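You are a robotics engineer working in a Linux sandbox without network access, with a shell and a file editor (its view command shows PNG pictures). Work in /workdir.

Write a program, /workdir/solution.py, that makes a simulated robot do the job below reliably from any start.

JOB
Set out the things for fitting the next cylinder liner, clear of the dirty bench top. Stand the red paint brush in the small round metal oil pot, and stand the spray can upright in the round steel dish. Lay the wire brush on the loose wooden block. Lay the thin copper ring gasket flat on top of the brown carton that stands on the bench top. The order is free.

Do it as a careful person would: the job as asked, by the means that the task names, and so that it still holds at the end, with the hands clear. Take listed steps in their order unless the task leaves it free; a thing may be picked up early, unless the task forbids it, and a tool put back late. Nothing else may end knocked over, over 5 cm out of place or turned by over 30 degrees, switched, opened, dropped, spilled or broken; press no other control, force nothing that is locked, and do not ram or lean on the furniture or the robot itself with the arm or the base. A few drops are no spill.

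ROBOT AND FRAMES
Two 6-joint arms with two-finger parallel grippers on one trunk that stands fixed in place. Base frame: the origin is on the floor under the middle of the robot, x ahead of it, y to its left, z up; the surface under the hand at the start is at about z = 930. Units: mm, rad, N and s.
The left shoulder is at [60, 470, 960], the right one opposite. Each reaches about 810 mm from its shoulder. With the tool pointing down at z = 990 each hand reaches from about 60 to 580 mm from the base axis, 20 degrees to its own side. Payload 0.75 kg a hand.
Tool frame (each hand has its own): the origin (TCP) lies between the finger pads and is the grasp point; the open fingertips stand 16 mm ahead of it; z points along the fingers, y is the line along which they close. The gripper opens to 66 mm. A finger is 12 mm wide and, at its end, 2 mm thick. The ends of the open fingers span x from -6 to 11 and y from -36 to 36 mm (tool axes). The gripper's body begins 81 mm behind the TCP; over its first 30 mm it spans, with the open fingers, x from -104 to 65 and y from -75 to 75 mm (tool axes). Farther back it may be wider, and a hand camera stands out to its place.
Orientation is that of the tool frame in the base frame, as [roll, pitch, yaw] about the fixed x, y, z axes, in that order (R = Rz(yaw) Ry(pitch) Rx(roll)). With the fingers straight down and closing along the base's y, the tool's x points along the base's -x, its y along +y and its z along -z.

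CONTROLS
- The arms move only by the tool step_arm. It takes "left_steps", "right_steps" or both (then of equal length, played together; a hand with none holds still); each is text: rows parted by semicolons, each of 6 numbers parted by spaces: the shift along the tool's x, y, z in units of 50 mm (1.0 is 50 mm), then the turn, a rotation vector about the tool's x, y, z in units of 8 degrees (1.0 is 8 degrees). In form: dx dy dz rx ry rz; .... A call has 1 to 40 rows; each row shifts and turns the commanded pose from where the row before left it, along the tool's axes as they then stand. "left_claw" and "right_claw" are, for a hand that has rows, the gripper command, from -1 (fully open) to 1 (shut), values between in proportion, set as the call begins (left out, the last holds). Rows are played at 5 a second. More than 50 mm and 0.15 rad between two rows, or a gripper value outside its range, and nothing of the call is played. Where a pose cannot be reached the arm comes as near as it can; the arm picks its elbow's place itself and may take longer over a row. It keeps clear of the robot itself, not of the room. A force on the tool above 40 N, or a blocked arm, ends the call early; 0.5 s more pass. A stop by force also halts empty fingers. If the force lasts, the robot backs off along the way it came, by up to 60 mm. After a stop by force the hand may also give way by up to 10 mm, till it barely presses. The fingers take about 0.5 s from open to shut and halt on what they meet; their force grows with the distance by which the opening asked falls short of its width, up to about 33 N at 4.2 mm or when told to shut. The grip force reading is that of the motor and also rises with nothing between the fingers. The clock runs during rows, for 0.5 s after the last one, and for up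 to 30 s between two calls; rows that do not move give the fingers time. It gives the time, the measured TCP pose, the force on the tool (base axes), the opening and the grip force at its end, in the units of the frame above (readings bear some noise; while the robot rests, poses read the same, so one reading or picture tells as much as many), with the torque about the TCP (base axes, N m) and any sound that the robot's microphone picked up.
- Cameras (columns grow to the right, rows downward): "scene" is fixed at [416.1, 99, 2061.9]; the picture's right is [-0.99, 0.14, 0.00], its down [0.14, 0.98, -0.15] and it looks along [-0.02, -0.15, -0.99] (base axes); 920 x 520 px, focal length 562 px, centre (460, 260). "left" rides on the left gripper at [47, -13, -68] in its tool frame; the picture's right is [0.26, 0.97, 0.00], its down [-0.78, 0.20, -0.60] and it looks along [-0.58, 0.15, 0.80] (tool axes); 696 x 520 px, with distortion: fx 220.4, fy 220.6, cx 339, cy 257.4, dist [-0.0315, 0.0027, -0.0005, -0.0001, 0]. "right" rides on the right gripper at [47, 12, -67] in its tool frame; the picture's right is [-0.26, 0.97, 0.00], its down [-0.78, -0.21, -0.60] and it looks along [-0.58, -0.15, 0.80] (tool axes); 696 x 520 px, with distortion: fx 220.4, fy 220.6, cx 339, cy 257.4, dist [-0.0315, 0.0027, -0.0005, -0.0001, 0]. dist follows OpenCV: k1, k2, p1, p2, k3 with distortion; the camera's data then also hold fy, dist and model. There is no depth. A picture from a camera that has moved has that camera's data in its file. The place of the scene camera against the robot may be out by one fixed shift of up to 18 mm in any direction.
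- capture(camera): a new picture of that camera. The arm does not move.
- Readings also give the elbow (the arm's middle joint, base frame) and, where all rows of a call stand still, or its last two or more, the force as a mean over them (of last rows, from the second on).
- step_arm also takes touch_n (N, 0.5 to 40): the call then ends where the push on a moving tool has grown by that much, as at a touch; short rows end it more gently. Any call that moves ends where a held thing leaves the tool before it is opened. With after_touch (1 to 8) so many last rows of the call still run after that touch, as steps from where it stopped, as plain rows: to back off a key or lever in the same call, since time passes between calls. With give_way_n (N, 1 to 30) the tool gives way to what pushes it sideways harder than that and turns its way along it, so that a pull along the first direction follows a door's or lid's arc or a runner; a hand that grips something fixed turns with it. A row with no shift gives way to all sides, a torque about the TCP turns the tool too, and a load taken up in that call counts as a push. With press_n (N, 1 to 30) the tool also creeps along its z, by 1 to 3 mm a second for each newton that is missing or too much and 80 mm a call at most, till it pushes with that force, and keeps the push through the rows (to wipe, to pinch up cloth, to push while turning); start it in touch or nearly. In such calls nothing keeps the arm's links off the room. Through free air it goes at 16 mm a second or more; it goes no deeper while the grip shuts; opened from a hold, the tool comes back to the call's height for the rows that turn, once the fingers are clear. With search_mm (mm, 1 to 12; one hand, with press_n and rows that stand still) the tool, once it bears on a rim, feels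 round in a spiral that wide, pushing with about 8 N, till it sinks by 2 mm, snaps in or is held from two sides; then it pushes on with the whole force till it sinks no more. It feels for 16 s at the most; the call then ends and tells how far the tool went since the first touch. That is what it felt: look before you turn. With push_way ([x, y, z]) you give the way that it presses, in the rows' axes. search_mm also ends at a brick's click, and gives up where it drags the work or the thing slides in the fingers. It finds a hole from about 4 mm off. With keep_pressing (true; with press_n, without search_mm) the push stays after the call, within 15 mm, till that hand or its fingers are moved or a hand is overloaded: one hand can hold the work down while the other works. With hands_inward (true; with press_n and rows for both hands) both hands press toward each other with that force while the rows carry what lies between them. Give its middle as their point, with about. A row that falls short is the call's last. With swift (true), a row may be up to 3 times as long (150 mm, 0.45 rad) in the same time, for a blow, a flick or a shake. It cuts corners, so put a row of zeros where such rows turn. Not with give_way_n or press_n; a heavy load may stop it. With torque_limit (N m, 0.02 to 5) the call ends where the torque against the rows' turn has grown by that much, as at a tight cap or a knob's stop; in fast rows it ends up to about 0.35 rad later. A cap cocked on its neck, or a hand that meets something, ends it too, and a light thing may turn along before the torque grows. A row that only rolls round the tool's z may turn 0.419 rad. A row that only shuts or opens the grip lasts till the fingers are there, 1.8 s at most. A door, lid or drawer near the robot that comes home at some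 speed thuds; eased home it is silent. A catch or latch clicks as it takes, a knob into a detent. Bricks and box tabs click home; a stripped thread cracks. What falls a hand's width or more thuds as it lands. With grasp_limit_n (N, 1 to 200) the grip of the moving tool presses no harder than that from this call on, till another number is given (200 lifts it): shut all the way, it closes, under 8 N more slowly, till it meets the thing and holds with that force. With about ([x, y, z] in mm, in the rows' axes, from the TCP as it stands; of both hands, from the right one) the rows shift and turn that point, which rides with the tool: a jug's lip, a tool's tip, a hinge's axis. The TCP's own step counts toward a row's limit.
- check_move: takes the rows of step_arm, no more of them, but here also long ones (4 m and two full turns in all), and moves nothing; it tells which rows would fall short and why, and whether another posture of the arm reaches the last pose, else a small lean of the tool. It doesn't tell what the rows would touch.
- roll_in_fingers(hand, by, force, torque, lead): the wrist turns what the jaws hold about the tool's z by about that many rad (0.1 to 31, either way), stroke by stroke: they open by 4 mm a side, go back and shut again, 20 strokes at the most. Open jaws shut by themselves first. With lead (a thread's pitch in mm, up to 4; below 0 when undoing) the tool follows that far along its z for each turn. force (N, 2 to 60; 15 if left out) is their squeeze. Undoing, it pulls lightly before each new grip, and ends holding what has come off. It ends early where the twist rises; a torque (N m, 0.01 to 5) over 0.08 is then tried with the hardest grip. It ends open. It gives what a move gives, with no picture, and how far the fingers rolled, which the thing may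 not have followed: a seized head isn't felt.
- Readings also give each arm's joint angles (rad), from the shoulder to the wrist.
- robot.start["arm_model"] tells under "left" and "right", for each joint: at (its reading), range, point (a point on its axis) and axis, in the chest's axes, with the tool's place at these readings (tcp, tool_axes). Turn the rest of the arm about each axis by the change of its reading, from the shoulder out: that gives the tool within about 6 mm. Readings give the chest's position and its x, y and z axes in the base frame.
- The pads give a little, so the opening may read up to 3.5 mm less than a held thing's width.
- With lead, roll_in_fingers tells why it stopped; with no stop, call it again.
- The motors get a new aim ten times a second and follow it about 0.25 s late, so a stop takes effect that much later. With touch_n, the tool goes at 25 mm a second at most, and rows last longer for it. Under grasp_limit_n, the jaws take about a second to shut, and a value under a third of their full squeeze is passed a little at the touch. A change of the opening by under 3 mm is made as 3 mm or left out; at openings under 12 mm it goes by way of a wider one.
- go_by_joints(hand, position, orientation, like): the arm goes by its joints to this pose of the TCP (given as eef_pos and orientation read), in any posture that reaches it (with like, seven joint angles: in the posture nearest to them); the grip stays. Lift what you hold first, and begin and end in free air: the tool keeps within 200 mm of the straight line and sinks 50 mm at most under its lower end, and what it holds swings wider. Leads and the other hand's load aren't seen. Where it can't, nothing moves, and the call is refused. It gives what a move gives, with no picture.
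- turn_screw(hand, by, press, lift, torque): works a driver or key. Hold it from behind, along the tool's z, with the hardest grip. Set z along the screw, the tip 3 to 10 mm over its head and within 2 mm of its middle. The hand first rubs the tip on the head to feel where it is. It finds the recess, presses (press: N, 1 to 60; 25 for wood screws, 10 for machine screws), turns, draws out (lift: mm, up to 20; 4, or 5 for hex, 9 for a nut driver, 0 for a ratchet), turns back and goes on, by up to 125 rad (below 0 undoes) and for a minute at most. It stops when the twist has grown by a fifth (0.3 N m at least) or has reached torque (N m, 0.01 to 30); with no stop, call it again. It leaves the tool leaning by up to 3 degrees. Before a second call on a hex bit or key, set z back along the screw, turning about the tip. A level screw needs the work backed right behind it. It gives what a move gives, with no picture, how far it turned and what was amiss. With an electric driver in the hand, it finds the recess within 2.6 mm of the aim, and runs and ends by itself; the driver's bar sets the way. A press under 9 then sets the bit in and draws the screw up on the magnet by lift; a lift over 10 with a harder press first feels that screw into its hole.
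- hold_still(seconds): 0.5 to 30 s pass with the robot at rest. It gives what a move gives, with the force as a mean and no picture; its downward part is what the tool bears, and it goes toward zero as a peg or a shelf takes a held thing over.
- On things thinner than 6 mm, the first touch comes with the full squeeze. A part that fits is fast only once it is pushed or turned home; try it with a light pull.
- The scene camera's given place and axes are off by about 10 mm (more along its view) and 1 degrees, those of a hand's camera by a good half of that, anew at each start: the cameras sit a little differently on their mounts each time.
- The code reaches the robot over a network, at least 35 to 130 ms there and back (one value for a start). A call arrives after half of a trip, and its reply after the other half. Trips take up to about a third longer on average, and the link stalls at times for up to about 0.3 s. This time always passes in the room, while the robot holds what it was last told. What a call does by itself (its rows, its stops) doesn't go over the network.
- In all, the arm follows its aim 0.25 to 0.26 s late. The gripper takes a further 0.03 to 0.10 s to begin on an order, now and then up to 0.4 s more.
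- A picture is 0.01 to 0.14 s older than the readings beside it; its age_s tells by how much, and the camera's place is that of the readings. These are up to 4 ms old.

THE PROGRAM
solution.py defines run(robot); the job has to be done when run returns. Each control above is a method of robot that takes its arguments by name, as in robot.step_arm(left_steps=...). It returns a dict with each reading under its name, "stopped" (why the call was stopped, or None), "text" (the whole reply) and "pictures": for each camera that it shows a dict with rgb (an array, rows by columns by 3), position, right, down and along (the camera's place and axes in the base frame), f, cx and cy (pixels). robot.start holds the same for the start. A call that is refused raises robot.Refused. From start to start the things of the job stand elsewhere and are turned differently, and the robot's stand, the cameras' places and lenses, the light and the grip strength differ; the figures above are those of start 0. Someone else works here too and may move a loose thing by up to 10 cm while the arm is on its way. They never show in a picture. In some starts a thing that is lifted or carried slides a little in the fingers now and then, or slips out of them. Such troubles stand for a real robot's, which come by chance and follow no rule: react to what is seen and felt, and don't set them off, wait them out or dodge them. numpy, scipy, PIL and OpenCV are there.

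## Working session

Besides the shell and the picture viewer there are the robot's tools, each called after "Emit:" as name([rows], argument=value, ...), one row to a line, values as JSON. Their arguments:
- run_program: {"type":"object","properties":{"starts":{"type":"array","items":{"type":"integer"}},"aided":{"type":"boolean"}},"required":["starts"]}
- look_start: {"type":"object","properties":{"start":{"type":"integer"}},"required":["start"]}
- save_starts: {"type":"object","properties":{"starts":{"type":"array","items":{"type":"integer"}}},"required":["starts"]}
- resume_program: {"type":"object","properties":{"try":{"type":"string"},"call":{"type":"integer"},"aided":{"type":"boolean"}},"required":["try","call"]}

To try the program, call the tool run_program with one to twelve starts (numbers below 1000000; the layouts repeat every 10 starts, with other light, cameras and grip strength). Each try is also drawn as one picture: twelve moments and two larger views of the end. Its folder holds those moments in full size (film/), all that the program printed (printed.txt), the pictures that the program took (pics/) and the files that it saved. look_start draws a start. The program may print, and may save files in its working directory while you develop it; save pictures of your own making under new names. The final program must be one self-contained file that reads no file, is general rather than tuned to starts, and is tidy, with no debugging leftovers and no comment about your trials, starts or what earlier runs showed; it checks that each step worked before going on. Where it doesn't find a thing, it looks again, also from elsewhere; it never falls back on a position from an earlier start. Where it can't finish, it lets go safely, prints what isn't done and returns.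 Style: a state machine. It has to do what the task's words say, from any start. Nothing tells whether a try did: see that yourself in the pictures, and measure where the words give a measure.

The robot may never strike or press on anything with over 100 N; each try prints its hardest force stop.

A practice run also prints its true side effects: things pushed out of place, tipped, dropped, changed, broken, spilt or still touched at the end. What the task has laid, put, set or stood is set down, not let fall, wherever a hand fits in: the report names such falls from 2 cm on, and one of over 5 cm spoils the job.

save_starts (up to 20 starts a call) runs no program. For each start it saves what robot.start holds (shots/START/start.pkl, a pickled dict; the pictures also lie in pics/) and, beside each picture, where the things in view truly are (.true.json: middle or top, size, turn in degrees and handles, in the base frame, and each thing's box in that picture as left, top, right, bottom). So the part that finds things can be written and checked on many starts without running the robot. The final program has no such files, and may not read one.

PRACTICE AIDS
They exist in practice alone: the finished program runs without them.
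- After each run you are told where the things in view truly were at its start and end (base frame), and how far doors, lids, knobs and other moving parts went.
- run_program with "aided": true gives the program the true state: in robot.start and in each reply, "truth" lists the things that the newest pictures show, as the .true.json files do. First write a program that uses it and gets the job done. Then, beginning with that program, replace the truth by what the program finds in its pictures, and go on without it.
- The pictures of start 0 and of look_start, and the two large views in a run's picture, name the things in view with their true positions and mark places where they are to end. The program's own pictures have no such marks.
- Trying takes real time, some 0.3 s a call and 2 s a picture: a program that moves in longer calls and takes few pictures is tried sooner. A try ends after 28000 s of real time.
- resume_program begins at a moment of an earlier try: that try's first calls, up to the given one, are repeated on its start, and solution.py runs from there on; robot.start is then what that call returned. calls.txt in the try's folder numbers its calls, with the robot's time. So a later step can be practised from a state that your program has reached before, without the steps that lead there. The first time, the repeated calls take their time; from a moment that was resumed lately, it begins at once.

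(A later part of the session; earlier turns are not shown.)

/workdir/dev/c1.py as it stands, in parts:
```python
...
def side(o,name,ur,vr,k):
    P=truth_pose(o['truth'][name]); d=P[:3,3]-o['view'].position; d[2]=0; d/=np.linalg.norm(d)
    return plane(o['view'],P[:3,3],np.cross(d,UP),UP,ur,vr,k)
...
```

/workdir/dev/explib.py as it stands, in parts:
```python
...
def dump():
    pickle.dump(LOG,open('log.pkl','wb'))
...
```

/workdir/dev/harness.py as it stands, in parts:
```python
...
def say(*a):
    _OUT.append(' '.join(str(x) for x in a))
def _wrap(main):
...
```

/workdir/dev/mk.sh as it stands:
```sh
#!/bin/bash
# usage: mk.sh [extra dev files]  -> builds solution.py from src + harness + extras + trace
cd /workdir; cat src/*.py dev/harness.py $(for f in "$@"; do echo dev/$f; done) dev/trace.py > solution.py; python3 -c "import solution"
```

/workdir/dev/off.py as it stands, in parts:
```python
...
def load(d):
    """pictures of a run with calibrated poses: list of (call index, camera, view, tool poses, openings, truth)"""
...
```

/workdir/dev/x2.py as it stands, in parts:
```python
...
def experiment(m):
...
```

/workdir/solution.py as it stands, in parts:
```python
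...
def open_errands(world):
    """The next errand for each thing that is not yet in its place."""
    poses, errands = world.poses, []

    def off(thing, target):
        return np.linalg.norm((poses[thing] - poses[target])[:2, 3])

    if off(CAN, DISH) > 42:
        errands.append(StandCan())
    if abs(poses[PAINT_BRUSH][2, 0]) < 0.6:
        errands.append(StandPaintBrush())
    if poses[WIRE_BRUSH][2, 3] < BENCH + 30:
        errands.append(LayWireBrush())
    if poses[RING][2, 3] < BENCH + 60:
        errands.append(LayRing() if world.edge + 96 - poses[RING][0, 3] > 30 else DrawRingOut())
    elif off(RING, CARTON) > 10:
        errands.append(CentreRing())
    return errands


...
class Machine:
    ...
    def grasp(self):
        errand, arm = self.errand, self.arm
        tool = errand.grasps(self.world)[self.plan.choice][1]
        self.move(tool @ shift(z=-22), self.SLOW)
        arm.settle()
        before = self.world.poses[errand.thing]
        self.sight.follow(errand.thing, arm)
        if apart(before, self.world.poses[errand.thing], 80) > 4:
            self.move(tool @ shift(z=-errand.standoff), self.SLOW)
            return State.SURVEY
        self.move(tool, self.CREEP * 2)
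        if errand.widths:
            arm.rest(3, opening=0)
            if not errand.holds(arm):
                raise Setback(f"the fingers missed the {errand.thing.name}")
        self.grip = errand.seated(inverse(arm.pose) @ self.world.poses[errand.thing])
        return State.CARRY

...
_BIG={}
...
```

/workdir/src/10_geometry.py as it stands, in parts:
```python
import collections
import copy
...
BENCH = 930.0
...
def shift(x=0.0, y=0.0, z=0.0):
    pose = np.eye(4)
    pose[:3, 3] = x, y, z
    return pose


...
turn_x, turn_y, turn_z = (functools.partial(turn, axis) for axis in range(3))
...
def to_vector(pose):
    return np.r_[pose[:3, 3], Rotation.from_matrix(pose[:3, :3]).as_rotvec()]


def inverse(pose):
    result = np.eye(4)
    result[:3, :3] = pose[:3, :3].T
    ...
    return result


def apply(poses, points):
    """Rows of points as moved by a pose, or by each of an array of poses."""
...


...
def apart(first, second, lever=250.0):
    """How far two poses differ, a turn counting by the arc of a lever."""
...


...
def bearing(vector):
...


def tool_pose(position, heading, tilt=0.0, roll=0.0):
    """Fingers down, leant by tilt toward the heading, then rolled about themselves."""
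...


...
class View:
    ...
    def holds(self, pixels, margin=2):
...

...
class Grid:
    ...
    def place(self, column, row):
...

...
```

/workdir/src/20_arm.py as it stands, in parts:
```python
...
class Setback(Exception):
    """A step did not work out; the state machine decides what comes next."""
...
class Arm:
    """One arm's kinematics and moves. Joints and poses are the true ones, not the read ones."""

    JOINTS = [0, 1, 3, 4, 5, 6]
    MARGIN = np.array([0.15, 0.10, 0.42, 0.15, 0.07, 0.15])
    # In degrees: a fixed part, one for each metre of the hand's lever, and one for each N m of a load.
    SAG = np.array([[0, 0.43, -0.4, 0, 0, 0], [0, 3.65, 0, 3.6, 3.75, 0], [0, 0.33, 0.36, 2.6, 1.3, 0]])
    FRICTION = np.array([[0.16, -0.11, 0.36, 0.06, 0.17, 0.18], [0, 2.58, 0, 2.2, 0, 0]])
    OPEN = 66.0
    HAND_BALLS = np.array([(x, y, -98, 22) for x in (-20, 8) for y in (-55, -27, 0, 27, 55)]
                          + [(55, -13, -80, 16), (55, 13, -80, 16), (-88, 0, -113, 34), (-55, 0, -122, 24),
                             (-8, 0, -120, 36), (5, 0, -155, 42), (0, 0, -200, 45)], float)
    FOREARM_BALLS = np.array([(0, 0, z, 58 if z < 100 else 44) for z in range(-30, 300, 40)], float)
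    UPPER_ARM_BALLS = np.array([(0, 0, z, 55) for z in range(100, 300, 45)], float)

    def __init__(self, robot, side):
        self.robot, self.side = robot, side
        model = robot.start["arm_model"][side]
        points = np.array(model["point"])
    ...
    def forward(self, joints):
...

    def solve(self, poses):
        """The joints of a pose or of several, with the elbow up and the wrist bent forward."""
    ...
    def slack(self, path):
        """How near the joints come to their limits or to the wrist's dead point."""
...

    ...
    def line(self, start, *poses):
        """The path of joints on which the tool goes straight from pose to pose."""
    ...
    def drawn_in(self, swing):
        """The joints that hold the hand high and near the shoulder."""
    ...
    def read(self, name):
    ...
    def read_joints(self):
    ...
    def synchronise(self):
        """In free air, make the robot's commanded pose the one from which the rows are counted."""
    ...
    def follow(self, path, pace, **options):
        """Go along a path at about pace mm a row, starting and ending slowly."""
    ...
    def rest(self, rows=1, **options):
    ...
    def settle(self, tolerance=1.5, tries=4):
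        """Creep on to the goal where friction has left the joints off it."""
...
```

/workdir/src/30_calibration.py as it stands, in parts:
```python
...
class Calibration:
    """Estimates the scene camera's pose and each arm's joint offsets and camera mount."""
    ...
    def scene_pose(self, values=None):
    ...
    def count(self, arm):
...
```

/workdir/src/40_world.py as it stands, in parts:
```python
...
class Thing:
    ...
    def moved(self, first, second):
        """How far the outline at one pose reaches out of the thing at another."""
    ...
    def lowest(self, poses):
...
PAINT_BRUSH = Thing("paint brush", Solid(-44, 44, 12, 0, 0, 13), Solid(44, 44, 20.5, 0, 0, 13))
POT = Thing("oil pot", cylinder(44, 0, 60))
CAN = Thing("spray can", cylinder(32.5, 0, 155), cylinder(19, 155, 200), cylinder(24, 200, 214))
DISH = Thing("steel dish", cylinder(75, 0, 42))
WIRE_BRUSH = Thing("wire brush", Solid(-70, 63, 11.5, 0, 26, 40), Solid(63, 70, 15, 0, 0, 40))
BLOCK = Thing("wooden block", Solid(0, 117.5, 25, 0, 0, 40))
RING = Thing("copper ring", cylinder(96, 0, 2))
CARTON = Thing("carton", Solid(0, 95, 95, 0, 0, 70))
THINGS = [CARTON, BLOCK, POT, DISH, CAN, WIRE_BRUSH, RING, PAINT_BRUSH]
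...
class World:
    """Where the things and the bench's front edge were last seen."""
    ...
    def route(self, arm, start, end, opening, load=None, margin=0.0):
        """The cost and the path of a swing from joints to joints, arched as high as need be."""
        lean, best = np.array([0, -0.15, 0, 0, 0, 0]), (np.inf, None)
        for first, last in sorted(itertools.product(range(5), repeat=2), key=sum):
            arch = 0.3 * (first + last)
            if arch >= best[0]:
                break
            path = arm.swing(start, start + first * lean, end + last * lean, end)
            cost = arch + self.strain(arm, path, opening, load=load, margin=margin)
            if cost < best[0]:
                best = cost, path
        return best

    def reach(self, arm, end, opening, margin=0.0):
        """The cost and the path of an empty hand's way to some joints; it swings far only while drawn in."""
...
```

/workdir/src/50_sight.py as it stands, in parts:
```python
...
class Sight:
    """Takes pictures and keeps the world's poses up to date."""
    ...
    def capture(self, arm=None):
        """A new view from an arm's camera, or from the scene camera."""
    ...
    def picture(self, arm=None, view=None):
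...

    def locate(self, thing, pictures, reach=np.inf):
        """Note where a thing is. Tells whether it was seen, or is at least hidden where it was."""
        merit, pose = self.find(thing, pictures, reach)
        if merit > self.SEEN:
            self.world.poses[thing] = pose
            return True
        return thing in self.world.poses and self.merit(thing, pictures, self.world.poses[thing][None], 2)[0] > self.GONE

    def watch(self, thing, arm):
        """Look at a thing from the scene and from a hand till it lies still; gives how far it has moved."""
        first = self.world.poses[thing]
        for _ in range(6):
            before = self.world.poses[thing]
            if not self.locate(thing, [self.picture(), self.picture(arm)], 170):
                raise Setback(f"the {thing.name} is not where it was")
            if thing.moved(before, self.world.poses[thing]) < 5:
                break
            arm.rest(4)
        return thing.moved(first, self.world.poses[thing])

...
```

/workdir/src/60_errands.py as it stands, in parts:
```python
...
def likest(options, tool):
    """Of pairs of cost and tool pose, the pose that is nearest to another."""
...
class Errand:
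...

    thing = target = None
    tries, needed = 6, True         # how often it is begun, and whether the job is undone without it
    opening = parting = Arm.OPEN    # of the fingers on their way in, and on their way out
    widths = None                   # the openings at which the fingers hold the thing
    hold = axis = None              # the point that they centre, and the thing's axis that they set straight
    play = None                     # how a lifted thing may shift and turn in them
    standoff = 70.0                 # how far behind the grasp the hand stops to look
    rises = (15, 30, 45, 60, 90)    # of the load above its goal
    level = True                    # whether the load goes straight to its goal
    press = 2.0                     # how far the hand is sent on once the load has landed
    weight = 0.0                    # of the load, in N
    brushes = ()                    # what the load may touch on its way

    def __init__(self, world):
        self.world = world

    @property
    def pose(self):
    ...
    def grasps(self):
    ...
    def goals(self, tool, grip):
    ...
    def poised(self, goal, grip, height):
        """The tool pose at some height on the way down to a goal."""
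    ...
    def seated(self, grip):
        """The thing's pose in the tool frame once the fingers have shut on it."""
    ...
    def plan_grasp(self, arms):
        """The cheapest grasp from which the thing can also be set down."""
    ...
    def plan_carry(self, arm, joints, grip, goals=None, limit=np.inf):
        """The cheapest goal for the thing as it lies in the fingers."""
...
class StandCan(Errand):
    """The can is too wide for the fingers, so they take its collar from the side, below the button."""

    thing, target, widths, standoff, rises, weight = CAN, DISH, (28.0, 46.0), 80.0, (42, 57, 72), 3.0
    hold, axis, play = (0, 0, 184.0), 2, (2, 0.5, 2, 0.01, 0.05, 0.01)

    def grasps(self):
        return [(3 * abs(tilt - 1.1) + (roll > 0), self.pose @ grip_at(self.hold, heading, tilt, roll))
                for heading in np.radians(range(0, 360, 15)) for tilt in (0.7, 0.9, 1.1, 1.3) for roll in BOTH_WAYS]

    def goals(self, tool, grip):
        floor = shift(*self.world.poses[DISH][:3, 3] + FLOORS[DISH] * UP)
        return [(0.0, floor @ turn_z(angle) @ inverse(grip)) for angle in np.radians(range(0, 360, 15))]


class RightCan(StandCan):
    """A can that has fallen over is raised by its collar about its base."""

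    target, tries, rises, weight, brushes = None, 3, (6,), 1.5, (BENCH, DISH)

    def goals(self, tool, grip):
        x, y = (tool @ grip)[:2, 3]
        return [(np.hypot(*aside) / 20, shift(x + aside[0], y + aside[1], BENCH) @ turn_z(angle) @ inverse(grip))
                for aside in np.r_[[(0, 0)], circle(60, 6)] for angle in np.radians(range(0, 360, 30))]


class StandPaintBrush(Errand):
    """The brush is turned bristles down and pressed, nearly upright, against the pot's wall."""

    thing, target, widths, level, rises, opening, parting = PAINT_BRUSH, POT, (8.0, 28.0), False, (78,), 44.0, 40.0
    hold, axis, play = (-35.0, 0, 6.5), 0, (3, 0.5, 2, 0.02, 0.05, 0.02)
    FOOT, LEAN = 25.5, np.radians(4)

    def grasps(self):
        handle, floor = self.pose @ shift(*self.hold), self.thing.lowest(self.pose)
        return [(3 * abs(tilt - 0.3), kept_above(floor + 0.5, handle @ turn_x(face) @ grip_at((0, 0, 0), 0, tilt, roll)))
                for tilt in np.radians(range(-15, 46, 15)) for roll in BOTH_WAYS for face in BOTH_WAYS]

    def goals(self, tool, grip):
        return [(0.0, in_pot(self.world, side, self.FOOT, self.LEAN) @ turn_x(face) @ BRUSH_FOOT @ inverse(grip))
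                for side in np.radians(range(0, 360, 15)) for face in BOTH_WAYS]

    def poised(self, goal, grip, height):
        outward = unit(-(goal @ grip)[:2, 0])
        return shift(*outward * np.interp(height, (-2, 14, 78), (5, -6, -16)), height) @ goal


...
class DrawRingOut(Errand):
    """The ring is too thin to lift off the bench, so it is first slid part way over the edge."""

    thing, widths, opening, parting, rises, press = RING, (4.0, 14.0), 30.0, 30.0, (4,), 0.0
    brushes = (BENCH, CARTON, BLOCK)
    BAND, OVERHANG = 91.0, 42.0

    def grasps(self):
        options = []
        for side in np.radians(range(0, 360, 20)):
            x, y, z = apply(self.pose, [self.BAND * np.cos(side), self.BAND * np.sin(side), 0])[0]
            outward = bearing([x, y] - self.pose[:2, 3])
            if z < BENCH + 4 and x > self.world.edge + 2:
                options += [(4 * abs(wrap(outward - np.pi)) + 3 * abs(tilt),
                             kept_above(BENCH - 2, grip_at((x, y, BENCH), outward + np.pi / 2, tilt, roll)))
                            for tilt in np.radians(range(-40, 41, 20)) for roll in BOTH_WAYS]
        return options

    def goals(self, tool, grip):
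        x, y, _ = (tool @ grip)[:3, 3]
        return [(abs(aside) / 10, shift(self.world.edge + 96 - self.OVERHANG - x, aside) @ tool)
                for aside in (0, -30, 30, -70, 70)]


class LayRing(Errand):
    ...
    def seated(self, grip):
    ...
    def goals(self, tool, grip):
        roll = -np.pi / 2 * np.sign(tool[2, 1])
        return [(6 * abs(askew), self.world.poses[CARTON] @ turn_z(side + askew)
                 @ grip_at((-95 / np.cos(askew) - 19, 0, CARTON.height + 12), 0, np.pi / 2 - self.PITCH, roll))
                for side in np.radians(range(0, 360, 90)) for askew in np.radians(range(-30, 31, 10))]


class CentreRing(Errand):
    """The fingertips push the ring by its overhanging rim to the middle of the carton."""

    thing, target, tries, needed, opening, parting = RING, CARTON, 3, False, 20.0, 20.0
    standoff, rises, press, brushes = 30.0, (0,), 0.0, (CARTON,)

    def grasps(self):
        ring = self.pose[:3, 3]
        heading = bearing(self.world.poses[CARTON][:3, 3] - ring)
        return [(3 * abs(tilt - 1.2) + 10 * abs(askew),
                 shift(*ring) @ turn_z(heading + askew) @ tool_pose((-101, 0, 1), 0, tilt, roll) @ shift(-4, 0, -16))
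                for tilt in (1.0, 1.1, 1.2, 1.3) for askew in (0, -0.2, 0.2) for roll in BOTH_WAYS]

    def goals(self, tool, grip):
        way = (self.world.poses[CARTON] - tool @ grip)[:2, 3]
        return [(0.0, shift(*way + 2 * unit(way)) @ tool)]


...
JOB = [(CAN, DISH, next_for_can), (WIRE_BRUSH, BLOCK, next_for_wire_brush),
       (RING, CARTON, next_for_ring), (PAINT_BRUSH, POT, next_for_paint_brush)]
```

```bash
cd /workdir && sed -i 's/roll = -np.pi \/ 2 \* np.sign(tool\[2, 1\])/roll = np.pi \/ 2 * np.sign(tool[2, 1])/' src/60_errands.py && sed -i 's/^import collections$/import collections\nimport contextlib/' src/10_geometry.py && cat > src/80_machine.py <<'EOF'


# --------------------------------------------------------------------------
# The state machine
# --------------------------------------------------------------------------

class State(enum.Enum):
    (SURVEY, CALIBRATE, SEARCH, CHOOSE, APPROACH, GRASP, CARRY, SET_DOWN, RELEASE,
     RECOVER, PUT_BACK, FINISH, END) = range(13)


class Machine:
    """Each state is the method of its name, which gives the next state. A setback leads to RECOVER."""

    FAST, STEADY, SLOW, CREEP = 36.0, 18.0, 9.0, 3.0    # mm a row
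    PATIENCE = 20                                       # setbacks after which no more is begun
    # Reach from the shoulder, height over the bench, and the hand's heading, tilt and roll in degrees.
    STANCES = [(340, 250, 0, 0, 0), (370, 165, 0, 0, 80), (390, 155, 0, 0, -80),
               (440, 160, 35, 45, 0), (450, 165, -35, 45, 0), (420, 155, 0, 0, 0)]
    LOOKOUT = (420, 270, 0, 45, 0)

    def __init__(self, robot):
        self.robot = robot
        self.arms = [Arm(robot, "left"), Arm(robot, "right")]
        self.world, self.calibration = World(), Calibration(robot, self.arms)
        self.sight = Sight(robot, self.arms, self.calibration, self.world)
        self.tries, self.missing = collections.Counter(), list(THINGS)
        self.errand = self.plan = self.arm = None
        self.source = self.grip = None      # the load's pose before it was taken, and in the tool frame

    def run(self, state=State.SURVEY):
        while state is not State.END:
            try:
                state = getattr(self, state.name.lower())()
            except (Setback, self.robot.Refused) as setback:
                print(f"Setback in {state.name}: {setback}")
                self.tries[State.RECOVER] += 1
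                state = State.RECOVER if self.tries[State.RECOVER] < self.PATIENCE + 10 else State.FINISH

    # ---- moves and checks that the states share

    def move(self, pose, pace):
        path = self.arm.line(self.arm.goal, pose)
        if self.arm.slack(path) < -0.05:
            raise Setback(f"the {self.arm.side} hand cannot get there")
        self.arm.follow(path, pace)

    def park(self, arm):
        """Bring an empty hand out of the scene camera's way."""
        parked = arm.drawn_in(1.15 * arm.outward)
        if np.abs(arm.goal - parked).max() > 0.05:
            path = self.world.reach(arm, parked, arm.opening)[1] if self.world.clutter else None
            if path is None:
                path = arm.swing(arm.goal, arm.goal + 2 * arm.LEAN_BACK, arm.drawn_in(arm.goal[0]), parked)
            arm.trims[:] = 0
            arm.follow(path, self.FAST, opening=max(arm.opening, 30))
        if not arm.synchronised:
            arm.synchronise()

    def visit(self, arm, stance, swings):
        """Take up a stance at the freest of some inward swings, if any is free."""
        reach, height, *angles = stance
        pose = tool_pose((reach, 0, BENCH + height - arm.shoulder[2]), *np.radians(angles))
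        ends = [arm.solve(shift(*arm.shoulder) @ turn_z(-swing * arm.outward) @ pose) for swing in swings]
        _, path = min((self.world.reach(arm, end, arm.OPEN, margin=35) for end in ends),
                      key=lambda way: round(way[0], 0))
        if path is not None:
            arm.follow(path, self.FAST, opening=arm.OPEN)
            arm.rest()
        return path is not None

    def uncalibrated(self):
        return [arm for arm in self.arms if self.calibration.count(arm) < 4]

    def errands(self):
        """The next errand for each thing that is not yet in its place."""
        poses = self.world.poses
        kinds = [next_for(self.world, poses[thing], poses[target]) for thing, target, next_for in JOB
                 if thing not in self.missing and target not in self.missing]
        return [kind(self.world) for kind in kinds if kind]

    def holding(self):
        """Whether the load is still in the fingers; notes how it lies there now."""
        errand, arm = self.errand, self.arm
        grip = self.grip if errand.holds(arm) else None
        if grip is not None and errand.play:
            grip = self.sight.in_hand(errand.thing, arm, grip, errand.play)
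        self.grip, self.world.poses[errand.thing] = grip, self.source if grip is None else arm.pose @ grip
        return grip is not None

    def target_moved(self):
        return self.errand.target and self.sight.watch(self.errand.target, self.arm) > 12

    def withdraw(self):
        """Draw the hand back along its fingers, as far as the arm allows."""
        arm = self.arm
        for distance in self.errand.standoff * np.array([1, 0.6, 0.3]):
            path = arm.line(arm.goal, arm.forward(arm.goal) @ shift(z=-distance))
            if arm.slack(path) > -0.05:
                return arm.follow(path, self.SLOW)

    # ---- the states

    def survey(self):
        self.errand = None
        for arm in self.arms:
            self.park(arm)
        self.missing = self.sight.survey()
        if any(self.tries[arm] < 3 for arm in self.uncalibrated()):
            return State.CALIBRATE
        return State.SEARCH if self.missing and self.tries[State.SEARCH] < 4 else State.CHOOSE

    def calibrate(self):
        arm = min(self.uncalibrated(), key=self.tries.__getitem__)
        swings = np.roll([0.5, 0.7, 0.3, 0.9, 1.1, 0.1, -0.1], -2 * self.tries[arm])
        self.tries[arm] += 1
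        for stance in self.STANCES:
            if self.visit(arm, stance, swings):
                self.calibration.add(arm, self.sight.capture(arm))
        return State.SURVEY

    def search(self):
        """Look for what is missing with the hands' cameras, from several sides."""
        self.tries[State.SEARCH] += 1
        for arm in self.arms:
            for swing in (0.0, 0.5, 1.0):
                if self.missing and self.visit(arm, self.LOOKOUT, [swing]):
                    pictures = [self.sight.picture(), self.sight.picture(arm)]
                    self.missing = [thing for thing in self.missing if not self.sight.spot(thing, pictures)]
            self.park(arm)
        return State.CHOOSE

    def choose(self):
        arms = [arm for arm in self.arms if self.calibration.count(arm) > 1]
        for errand in self.errands():
            if self.tries[type(errand)] < errand.tries and self.tries[State.RECOVER] < self.PATIENCE:
                self.plan = errand.plan_grasp(arms)
                if self.plan.arm:
                    self.tries[type(errand)] += 1
                    self.errand, self.arm = errand, self.plan.arm
                    return State.APPROACH
        return State.FINISH

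    def approach(self):
        errand, arm = self.errand, self.arm
        arm.trims[:] = 0
        arm.follow(self.plan.path, self.FAST, opening=errand.opening)
        return State.GRASP if self.sight.watch(errand.thing, arm) < 12 else State.SURVEY

    def grasp(self):
        errand, arm = self.errand, self.arm
        tool = likest(errand.grasps(), self.plan.tool)
        self.move(tool @ shift(z=-22), self.SLOW)
        arm.settle()
        if self.sight.watch(errand.thing, arm) > 7:
            self.withdraw()
            return State.SURVEY
        self.move(likest(errand.grasps(), tool), 2 * self.CREEP)
        arm.settle(tries=2)
        if errand.widths:
            arm.rest(3, opening=0)
            if not errand.holds(arm):
                raise Setback(f"the fingers missed the {errand.thing.name}")
        self.source, self.grip = errand.pose, errand.seated(inverse(arm.pose) @ errand.pose)
        self.tries[State.CARRY] = 0
        return State.CARRY

    def carry(self):
        errand, arm = self.errand, self.arm
        self.tries[State.CARRY] += 1
        if self.tries[State.CARRY] > 4:
            return State.PUT_BACK
        self.target_moved()
        self.plan = errand.plan_carry(arm, arm.goal, self.grip)
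        if not self.plan.arm:
            return State.PUT_BACK
        arm.burden = errand.weight
        arm.follow(self.plan.path, self.SLOW if errand.level else self.STEADY)
        if not self.holding():
            raise Setback(f"the {errand.thing.name} has slipped out")
        return State.CARRY if self.target_moved() else State.SET_DOWN

    def set_down(self):
        errand, arm = self.errand, self.arm
        goal = likest(errand.goals(arm.pose, self.grip), self.plan.tool)
        for height in errand.halts:
            self.move(errand.poised(goal, self.grip, height), self.SLOW)
            arm.settle(2.0, tries=3)
        try:
            self.move(errand.poised(goal, self.grip, -errand.press), self.CREEP)
        except Setback:
            if apart(arm.pose, goal, 0) > 8:
                raise
        self.world.poses[errand.thing] = goal @ self.grip
        return State.RELEASE

    def release(self):
        self.grip, self.arm.burden = None, 0.0
        self.arm.rest(3, opening=self.errand.parting)
        self.withdraw()
        return State.SURVEY

    def recover(self):
        """Go on with a load that is still held; otherwise get the hand clear and look at everything anew."""
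        if self.grip is not None and self.errand.widths and self.holding():
            return State.CARRY
        if self.errand:
            errand, self.grip, self.arm.burden = self.errand, None, 0.0
            with contextlib.suppress(Setback):
                self.arm.rest(3, opening=errand.opening)
                self.withdraw()
        return State.SURVEY

    def put_back(self):
        """Set the load down where it was taken from, or else on what lies under it."""
        errand, arm = self.errand, self.arm
        plan = errand.plan_carry(arm, arm.goal, self.grip, [(0.0, self.source @ inverse(self.grip))])
        if plan.arm and self.tries[State.CARRY] < 7:
            arm.follow(plan.path, self.SLOW)
        tool = arm.forward(arm.goal)
        with contextlib.suppress(Setback):
            fall = errand.thing.lowest(tool @ self.grip) - errand.thing.lowest(self.source)
            self.move(shift(z=-fall) @ tool, self.CREEP)
        self.world.poses[errand.thing] = arm.pose @ self.grip
        return State.RELEASE

    def finish(self):
        undone = {errand.thing for errand in self.errands() if errand.needed}
        for thing, target, _ in JOB:
            if thing in self.missing or target in self.missing:
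                print(f"Not done: the {thing.name} or the {target.name} was not found.")
            elif thing in undone:
                print(f"Not done: the {thing.name} is not in its place at the {target.name}.")
        return State.END


def run(robot):
    Machine(robot).run()
EOF
python3 - <<'EOF'
import re
p='/workdir/src/20_arm.py'; s=open(p).read()
s=s.replace("    OPEN = 66.0\n","    OPEN = 66.0\n    LEAN_BACK = np.array([0, -0.15, 0, 0, 0, 0])\n"); open(p,'w').write(s)
p='/workdir/src/40_world.py'; s=open(p).read()
s=s.replace("        lean, best = np.array([0, -0.15, 0, 0, 0, 0]), (np.inf, None)\n","        best = np.inf, None\n")
s=s.replace("start + first * lean, end + last * lean, end)","start + first * arm.LEAN_BACK, end + last * arm.LEAN_BACK, end)"); open(p,'w').write(s)
p='/workdir/src/50_sight.py'; s=open(p).read()
old=s[s.index("    def locate("):s.index("    def watch(")]
new='''    def spot(self, thing, pictures, reach=np.inf):
        """Note where a thing is, if it is seen; tells whether it is."""
        merit, pose = self.find(thing, pictures, reach)
        if merit > self.SEEN:
            self.world.poses[thing] = pose
        return merit > self.SEEN

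    def locate(self, thing, pictures, reach=np.inf):
        """Whether a thing is seen, or is at least hidden where it was."""
        if self.spot(thing, pictures, reach):
            return True
        return thing in self.world.poses and self.merit(thing, pictures, self.world.poses[thing][None], 2)[0] > self.GONE

'''
s=s.replace(old,new); open(p,'w').write(s)
p='/workdir/src/60_errands.py'; s=open(p).read()
s=s.replace("    rises = (15, 30, 45, 60, 90)    # of the load above its goal\n","    rises = (15, 30, 45, 60, 90)    # of the load above its goal\n    halts = (10,)                   # the heights above it at which the hand is set right on its way down\n")
s=s.replace("    hold, axis, play = (0, 0, 184.0), 2, (2, 0.5, 2, 0.01, 0.05, 0.01)\n","    hold, axis, play, halts = (0, 0, 184.0), 2, (2, 0.5, 2, 0.01, 0.05, 0.01), (38, 10)\n")
s=s.replace("    target, tries, rises, weight, brushes = None, 3, (6,), 1.5, (BENCH, DISH)","    target, tries, rises, halts, weight, brushes = None, 3, (6,), (6,), 1.5, (BENCH, DISH)")
s=s.replace("    hold, axis, play = (-35.0, 0, 6.5), 0, (3, 0.5, 2, 0.02, 0.05, 0.02)\n","    hold, axis, play, halts = (-35.0, 0, 6.5), 0, (3, 0.5, 2, 0.02, 0.05, 0.02), (73, 14)\n")
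s=s.replace("    brushes = (BENCH, CARTON, BLOCK)\n","    halts, brushes = (), (BENCH, CARTON, BLOCK)\n")
s=s.replace("    standoff, rises, press, brushes = 30.0, (0,), 0.0, (CARTON,)","    standoff, rises, halts, press, brushes = 30.0, (0,), (), 0.0, (CARTON,)")
open(p,'w').write(s)
EOF
cat > dev/trace.py <<'EOF'

import io as _io, os as _os, json as _json, glob as _glob, types as _types
_SNAPS={}; _BIG={}
_NAMES={'paint brush':PAINT_BRUSH,'oil pot':POT,'spray can':CAN,'steel parts dish':DISH,'wire brush':WIRE_BRUSH,'wooden block':BLOCK,'copper gasket':RING,'liner seals box':CARTON}
_TNAME={v:k for k,v in _NAMES.items()}
class _P(_pickle.Pickler):
    def persistent_id(s,o):
        if isinstance(o,_Recorder): return ('robot',)
        if isinstance(o,Thing): return ('thing',o.name)
        if isinstance(o,State): return ('state',o.name)
        if isinstance(o,type) and globals().get(o.__name__) is o and o.__module__==__name__: return ('class',o.__name__)
        if isinstance(o,np.ndarray) and o.size>100000:
            _BIG[id(o)]=o; return ('big',id(o))
class _U(_pickle.Unpickler):
    def persistent_load(s,k):
        if k[0]=='robot': return s.robot
        if k[0]=='big': return s.big[k[1]]
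        if k[0]=='class': return globals()[k[1]]
        if k[0]=='state': return State[k[1]]
        return [t for t in list(globals().values()) if isinstance(t,Thing) and t.name==k[1]][0]
def _snap(m,name):
    b=_io.BytesIO(); _P(b).dump(m); _SNAPS[len(m.robot.log)-1+m.robot.base]=(name,b.getvalue(),dict(m.robot.known))
def _desc(robot,th,P):
    c=apply(P,[0,0,(199 if th is CAN else th.height)/2])[0]; s='%s %s yaw %d tilt %d'%(th.name,c.round().astype(int).tolist(),np.degrees(bearing(P[:,0])),np.degrees(np.arccos(min(P[2,2],1))))
    t=robot.known.get(_TNAME[th])
    if t: s+='  ERR %s true yaw %s tilt %s z %s'%((c-t['centre']).round().astype(int).tolist(),t['yaw'],t['tilt'],t['foot_top_z'])
    return s
def _trace():
    def wrap_state(name):
        f=getattr(Machine,name)
        def g(self):
            say('==',name,len(self.robot.log)-1+self.robot.base,type(self.errand).__name__,self.arm.side if self.arm else '')
            self.robot.mark=(name,type(self.errand).__name__); _snap(self,name); t=_time.process_time()
            try:
                r=f(self)
                if name in('choose','carry') and self.plan: say('    plan cost %.1f'%self.plan.cost,'cpu %.1f'%(_time.process_time()-t))
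                return r
            except Setback as e:
                say('!! SETBACK',name,e); raise
        setattr(Machine,name,g)
    for s in State:
        if hasattr(Machine,s.name.lower()): wrap_state(s.name.lower())
    play=Arm.play
    def p(a,stops,**k):
        try: return play(a,stops,**k)
        finally:
            P=a.pose; T=a.forward(stops[-1]); a.robot.log[-1][2]['model']=dict(side=a.side,pose=P,goal=np.array(stops[-1]),aim=a.solve(a.aim),read=a.read_joints(),trend=a.trend.copy(),trim=a.trims.copy(),burden=a.burden,offsets=a.offsets.copy(),rows=len(stops))
            say('  ',len(a.robot.log)-1+a.robot.base,a.side[0],len(stops),'t',a.reading['time_s'],P[:3,3].round(1),'err',(P[:3,3]-T[:3,3]).round(1),np.degrees(to_vector(P@inverse(T))[3:]).round(1),'F',a.read('wrist_force'),'w',a.opening,a.read('grasp_force'),a.reading.get('stopped') or '',a.reading.get('sound',''))
    Arm.play=p
    find=Sight.find
    def f(s,thing,pictures,reach=np.inf):
        last=s.world.poses.get(thing); m,P=find(s,thing,pictures,reach)
        s.robot.log[-1][2].setdefault('finds',[]).append(dict(thing=thing.name,merit=m,pose=P,last=last,poses={t.name:p for t,p in s.world.poses.items()},edge=s.world.edge,scene=s.calibration.scene_pose()))
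        if P is None: say('    find',thing.name,'nothing')
        elif len(pictures)>1 or last is None or thing.moved(last,P)>3 or m<0.1: say('    find m %.2f'%m,'moved %.0f'%(thing.moved(last,P) if last is not None else -1),_desc(s.robot,thing,P))
        return m,P
    Sight.find=f
    in_hand=Sight.in_hand
    def h(s,thing,arm,grip,spread):
        g=in_hand(s,thing,arm,grip,spread); s.robot.log[-1][2]['in_hand']=dict(thing=thing.name,before=grip,after=g,tool=arm.pose,poses={t.name:p for t,p in s.world.poses.items()})
        say('    in_hand expected',_desc(s.robot,thing,arm.pose@grip))
        if g is None: say('    in_hand GONE')
        elif g is not grip: say('    in_hand seen    ',_desc(s.robot,thing,arm.pose@g))
        return g
    Sight.in_hand=h
    add=Calibration.add
    def a(s,arm,view):
        r=add(s,arm,view)
        if not r: say('    sighting failed')
        return r
    Calibration.add=a
_trace()
def main(robot):
    robot.base=0
    if 'arm_model' not in robot.start or robot.start['time_s']>0:
        cfg=_json.load(open('/workdir/dev/resume.json')); snaps,big=_pickle.load(open(_glob.glob('/workdir/runs/'+cfg['run']+'*')[0]+'/snaps.pkl','rb'))
        name,data,known=snaps[cfg['call']]; u=_U(_io.BytesIO(data)); u.robot=robot; u.big=big; m=u.load(); robot.known.update(known); robot.base=cfg['call']
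        go=(lambda: experiment(m)) if 'experiment' in globals() else (lambda: m.run(State[name.upper()]))
    else:
        m=Machine(robot); go=m.run
    try: go()
    finally:
        _pickle.dump(dict(scene=m.calibration.scene_pose(),arms={a.side:(a.offsets,a.mount,a.lens) for a in m.arms}),open('cal.pkl','wb'))
        if _SNAPS: _pickle.dump((_SNAPS,_BIG),open('snaps.pkl','wb'))
run=_wrap(main)
EOF
dev/mk.sh; df -h /workdir | tail -1; du -sh runs/010_start2*
```

```text
/dev/vda        252G  3.7G   78G   5% /
221M	runs/010_start2
```

Emit:
run_program(starts=[3,4], aided=true)

```text
start 3: the program ran to its end; ended at 570 s after 260 calls; force stops 0; side effects: gasket is still touched; gasket was dropped, not set down; copper gasket was let fall 6 cm into its place; picture: runs/014_start3/film.png
truly, at the start (base frame, mm): paint brush middle [290.0, -91.0, 937.0], turned 107.0 degrees; oil pot middle [476.0, -23.0, 960.0], turned -61.0 degrees; spray can middle [351.0, -263.0, 1029.0], turned 143.0 degrees; steel parts dish middle [564.0, -197.0, 951.0], turned 2.0 degrees; wire brush middle [446.0, 498.0, 950.0], turned -34.0 degrees; wooden block middle [508.0, 351.0, 950.0], turned -7.0 degrees; copper gasket middle [309.0, 154.0, 931.0], turned 10.0 degrees; liner seals box middle [540.0, 150.0, 965.0], turned -90.0 degrees; spray button middle [351.0, -262.0, 1138.0], slid to -0.0 (shut 0.0, open 4.0); rubber mallet middle [300.0, -600.0, 959.0], turned -90.0 degrees; head nut middle [506.0, -464.0, 940.0], turned -39.0 degrees; head nut middle [500.0, -416.0, 940.0], turned -56.0 degrees; head nut middle [506.0, -368.0, 940.0], turned -73.0 degrees; exhaust valve middle [575.0, -420.0, 1024.0], turned -90.0 degrees; head nut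 middle [500.0, -320.0, 940.0], turned -90.0 degrees; inlet valve middle [575.0, -330.0, 1024.0], turned -90.0 degrees
truly, at the end (base frame, mm): paint brush middle [449.0, -46.0, 992.0], turned 41.0 degrees; oil pot middle [475.0, -23.0, 960.0], turned -60.0 degrees; spray can middle [568.0, -191.0, 1043.0], turned 161.0 degrees; steel parts dish middle [564.0, -197.0, 951.0], turned 2.0 degrees; wire brush middle [493.0, 350.0, 990.0], turned -7.0 degrees; wooden block middle [508.0, 351.0, 950.0], turned -7.0 degrees; copper gasket middle [168.0, 216.0, 892.0], turned 9.0 degrees; liner seals box middle [540.0, 150.0, 965.0], turned -90.0 degrees; vice jaw middle [205.0, -840.0, 1000.0], slid to 0.0 (shut 0.0, open 80.0); vice screw bar middle [130.0, -840.0, 976.0], turned to 0.0 degrees (shut 0.0, open 200.0); rubber mallet middle [300.0, -600.0, 959.0], turned -90.0 degrees
truly, parts that move: spray button slides from 0 (shut) to 4 (open) mm: -0 at the start, -0 to -0 on the way, -0 at the end; vice jaw slides from 0 (shut) to 80 (open) mm: 0 at the start, 0 to 0 on the way, 0 at the end; vice screw bar turns from 0 (shut) to 200 (open) degrees: 0 at the start, 0 to 0 on the way, 0 at the end; gauge plunger slides from 0 (shut) to 10 (open) mm: 2 at the start, 2 to 2 on the way, 2 at the end; spanner drawer slides from 0 (shut) to 340 (open) mm: 0 at the start, 0 to 0 on the way, 0 at the end; reel drum turns from 0 (shut) to 360 (open) degrees: -0 at the start, -0 to -0 on the way, -0 at the end
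Setback in CARRY: the copper ring has slipped out
Setback in RELEASE: stopped in row 10 (right hand): the arm was blocked (hand on something outside); the commanded pose is now the measured one
Not done: the copper ring is not in its place at the carton.

start 4: the program ran to its end; ended at 487 s after 254 calls; force stops 0; side effects: none; picture: runs/014_start4/film.png
truly, at the start (base frame, mm): paint brush middle [340.0, -78.0, 937.0], turned -112.0 degrees; oil pot middle [536.0, -24.0, 960.0], turned -42.0 degrees; spray can middle [353.0, -342.0, 1029.0], turned -146.0 degrees; steel parts dish middle [501.0, -193.0, 951.0], turned -95.0 degrees; wire brush middle [488.0, 468.0, 950.0], turned -119.0 degrees; wooden block middle [500.0, 270.0, 950.0], turned 0.0 degrees; copper gasket middle [330.0, 150.0, 931.0], turned -90.0 degrees; liner seals box middle [540.0, 150.0, 965.0], turned -90.0 degrees; spray button middle [352.0, -342.0, 1138.0], slid to -0.0 (shut 0.0, open 4.0); head nut middle [506.0, -464.0, 940.0], turned -39.0 degrees; head nut middle [500.0, -416.0, 940.0], turned -56.0 degrees; rubber mallet middle [300.0, -600.0, 959.0], turned -90.0 degrees; head nut middle [506.0, -368.0, 940.0], turned -73.0 degrees; exhaust valve middle [575.0, -420.0, 1024.0], turned -90.0 degrees; head nut middle [500.0, -320.0, 940.0], turned -90.0 degrees; inlet valve middle [575.0, -330.0, 1024.0], turned -90.0 degrees
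truly, at the end (base frame, mm): paint brush middle [509.0, -2.0, 992.0], turned -39.0 degrees; oil pot middle [536.0, -24.0, 960.0], turned -41.0 degrees; spray can middle [510.0, -185.0, 1043.0], turned -111.0 degrees; steel parts dish middle [501.0, -193.0, 951.0], turned -95.0 degrees; wire brush middle [517.0, 271.0, 990.0], turned -180.0 degrees; wooden block middle [500.0, 272.0, 950.0], turned 1.0 degrees; copper gasket middle [583.0, 145.0, 1001.0], turned -52.0 degrees; liner seals box middle [588.0, 149.0, 965.0], turned -82.0 degrees; vice jaw middle [205.0, -840.0, 1000.0], slid to 0.0 (shut 0.0, open 80.0); vice screw bar middle [130.0, -840.0, 976.0], turned to 0.0 degrees (shut 0.0, open 200.0); rubber mallet middle [300.0, -600.0, 959.0], turned -90.0 degrees
truly, parts that move: spray button slides from 0 (shut) to 4 (open) mm: -0 at the start, -0 to -0 on the way, -0 at the end; vice jaw slides from 0 (shut) to 80 (open) mm: 0 at the start, 0 to 0 on the way, 0 at the end; vice screw bar turns from 0 (shut) to 200 (open) degrees: 0 at the start, 0 to 0 on the way, 0 at the end; gauge plunger slides from 0 (shut) to 10 (open) mm: 2 at the start, 2 to 2 on the way, 2 at the end; spanner drawer slides from 0 (shut) to 340 (open) mm: 0 at the start, 0 to 0 on the way, 0 at the end; reel drum turns from 0 (shut) to 360 (open) degrees: -0 at the start, -0 to -0 on the way, -0 at the end
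```

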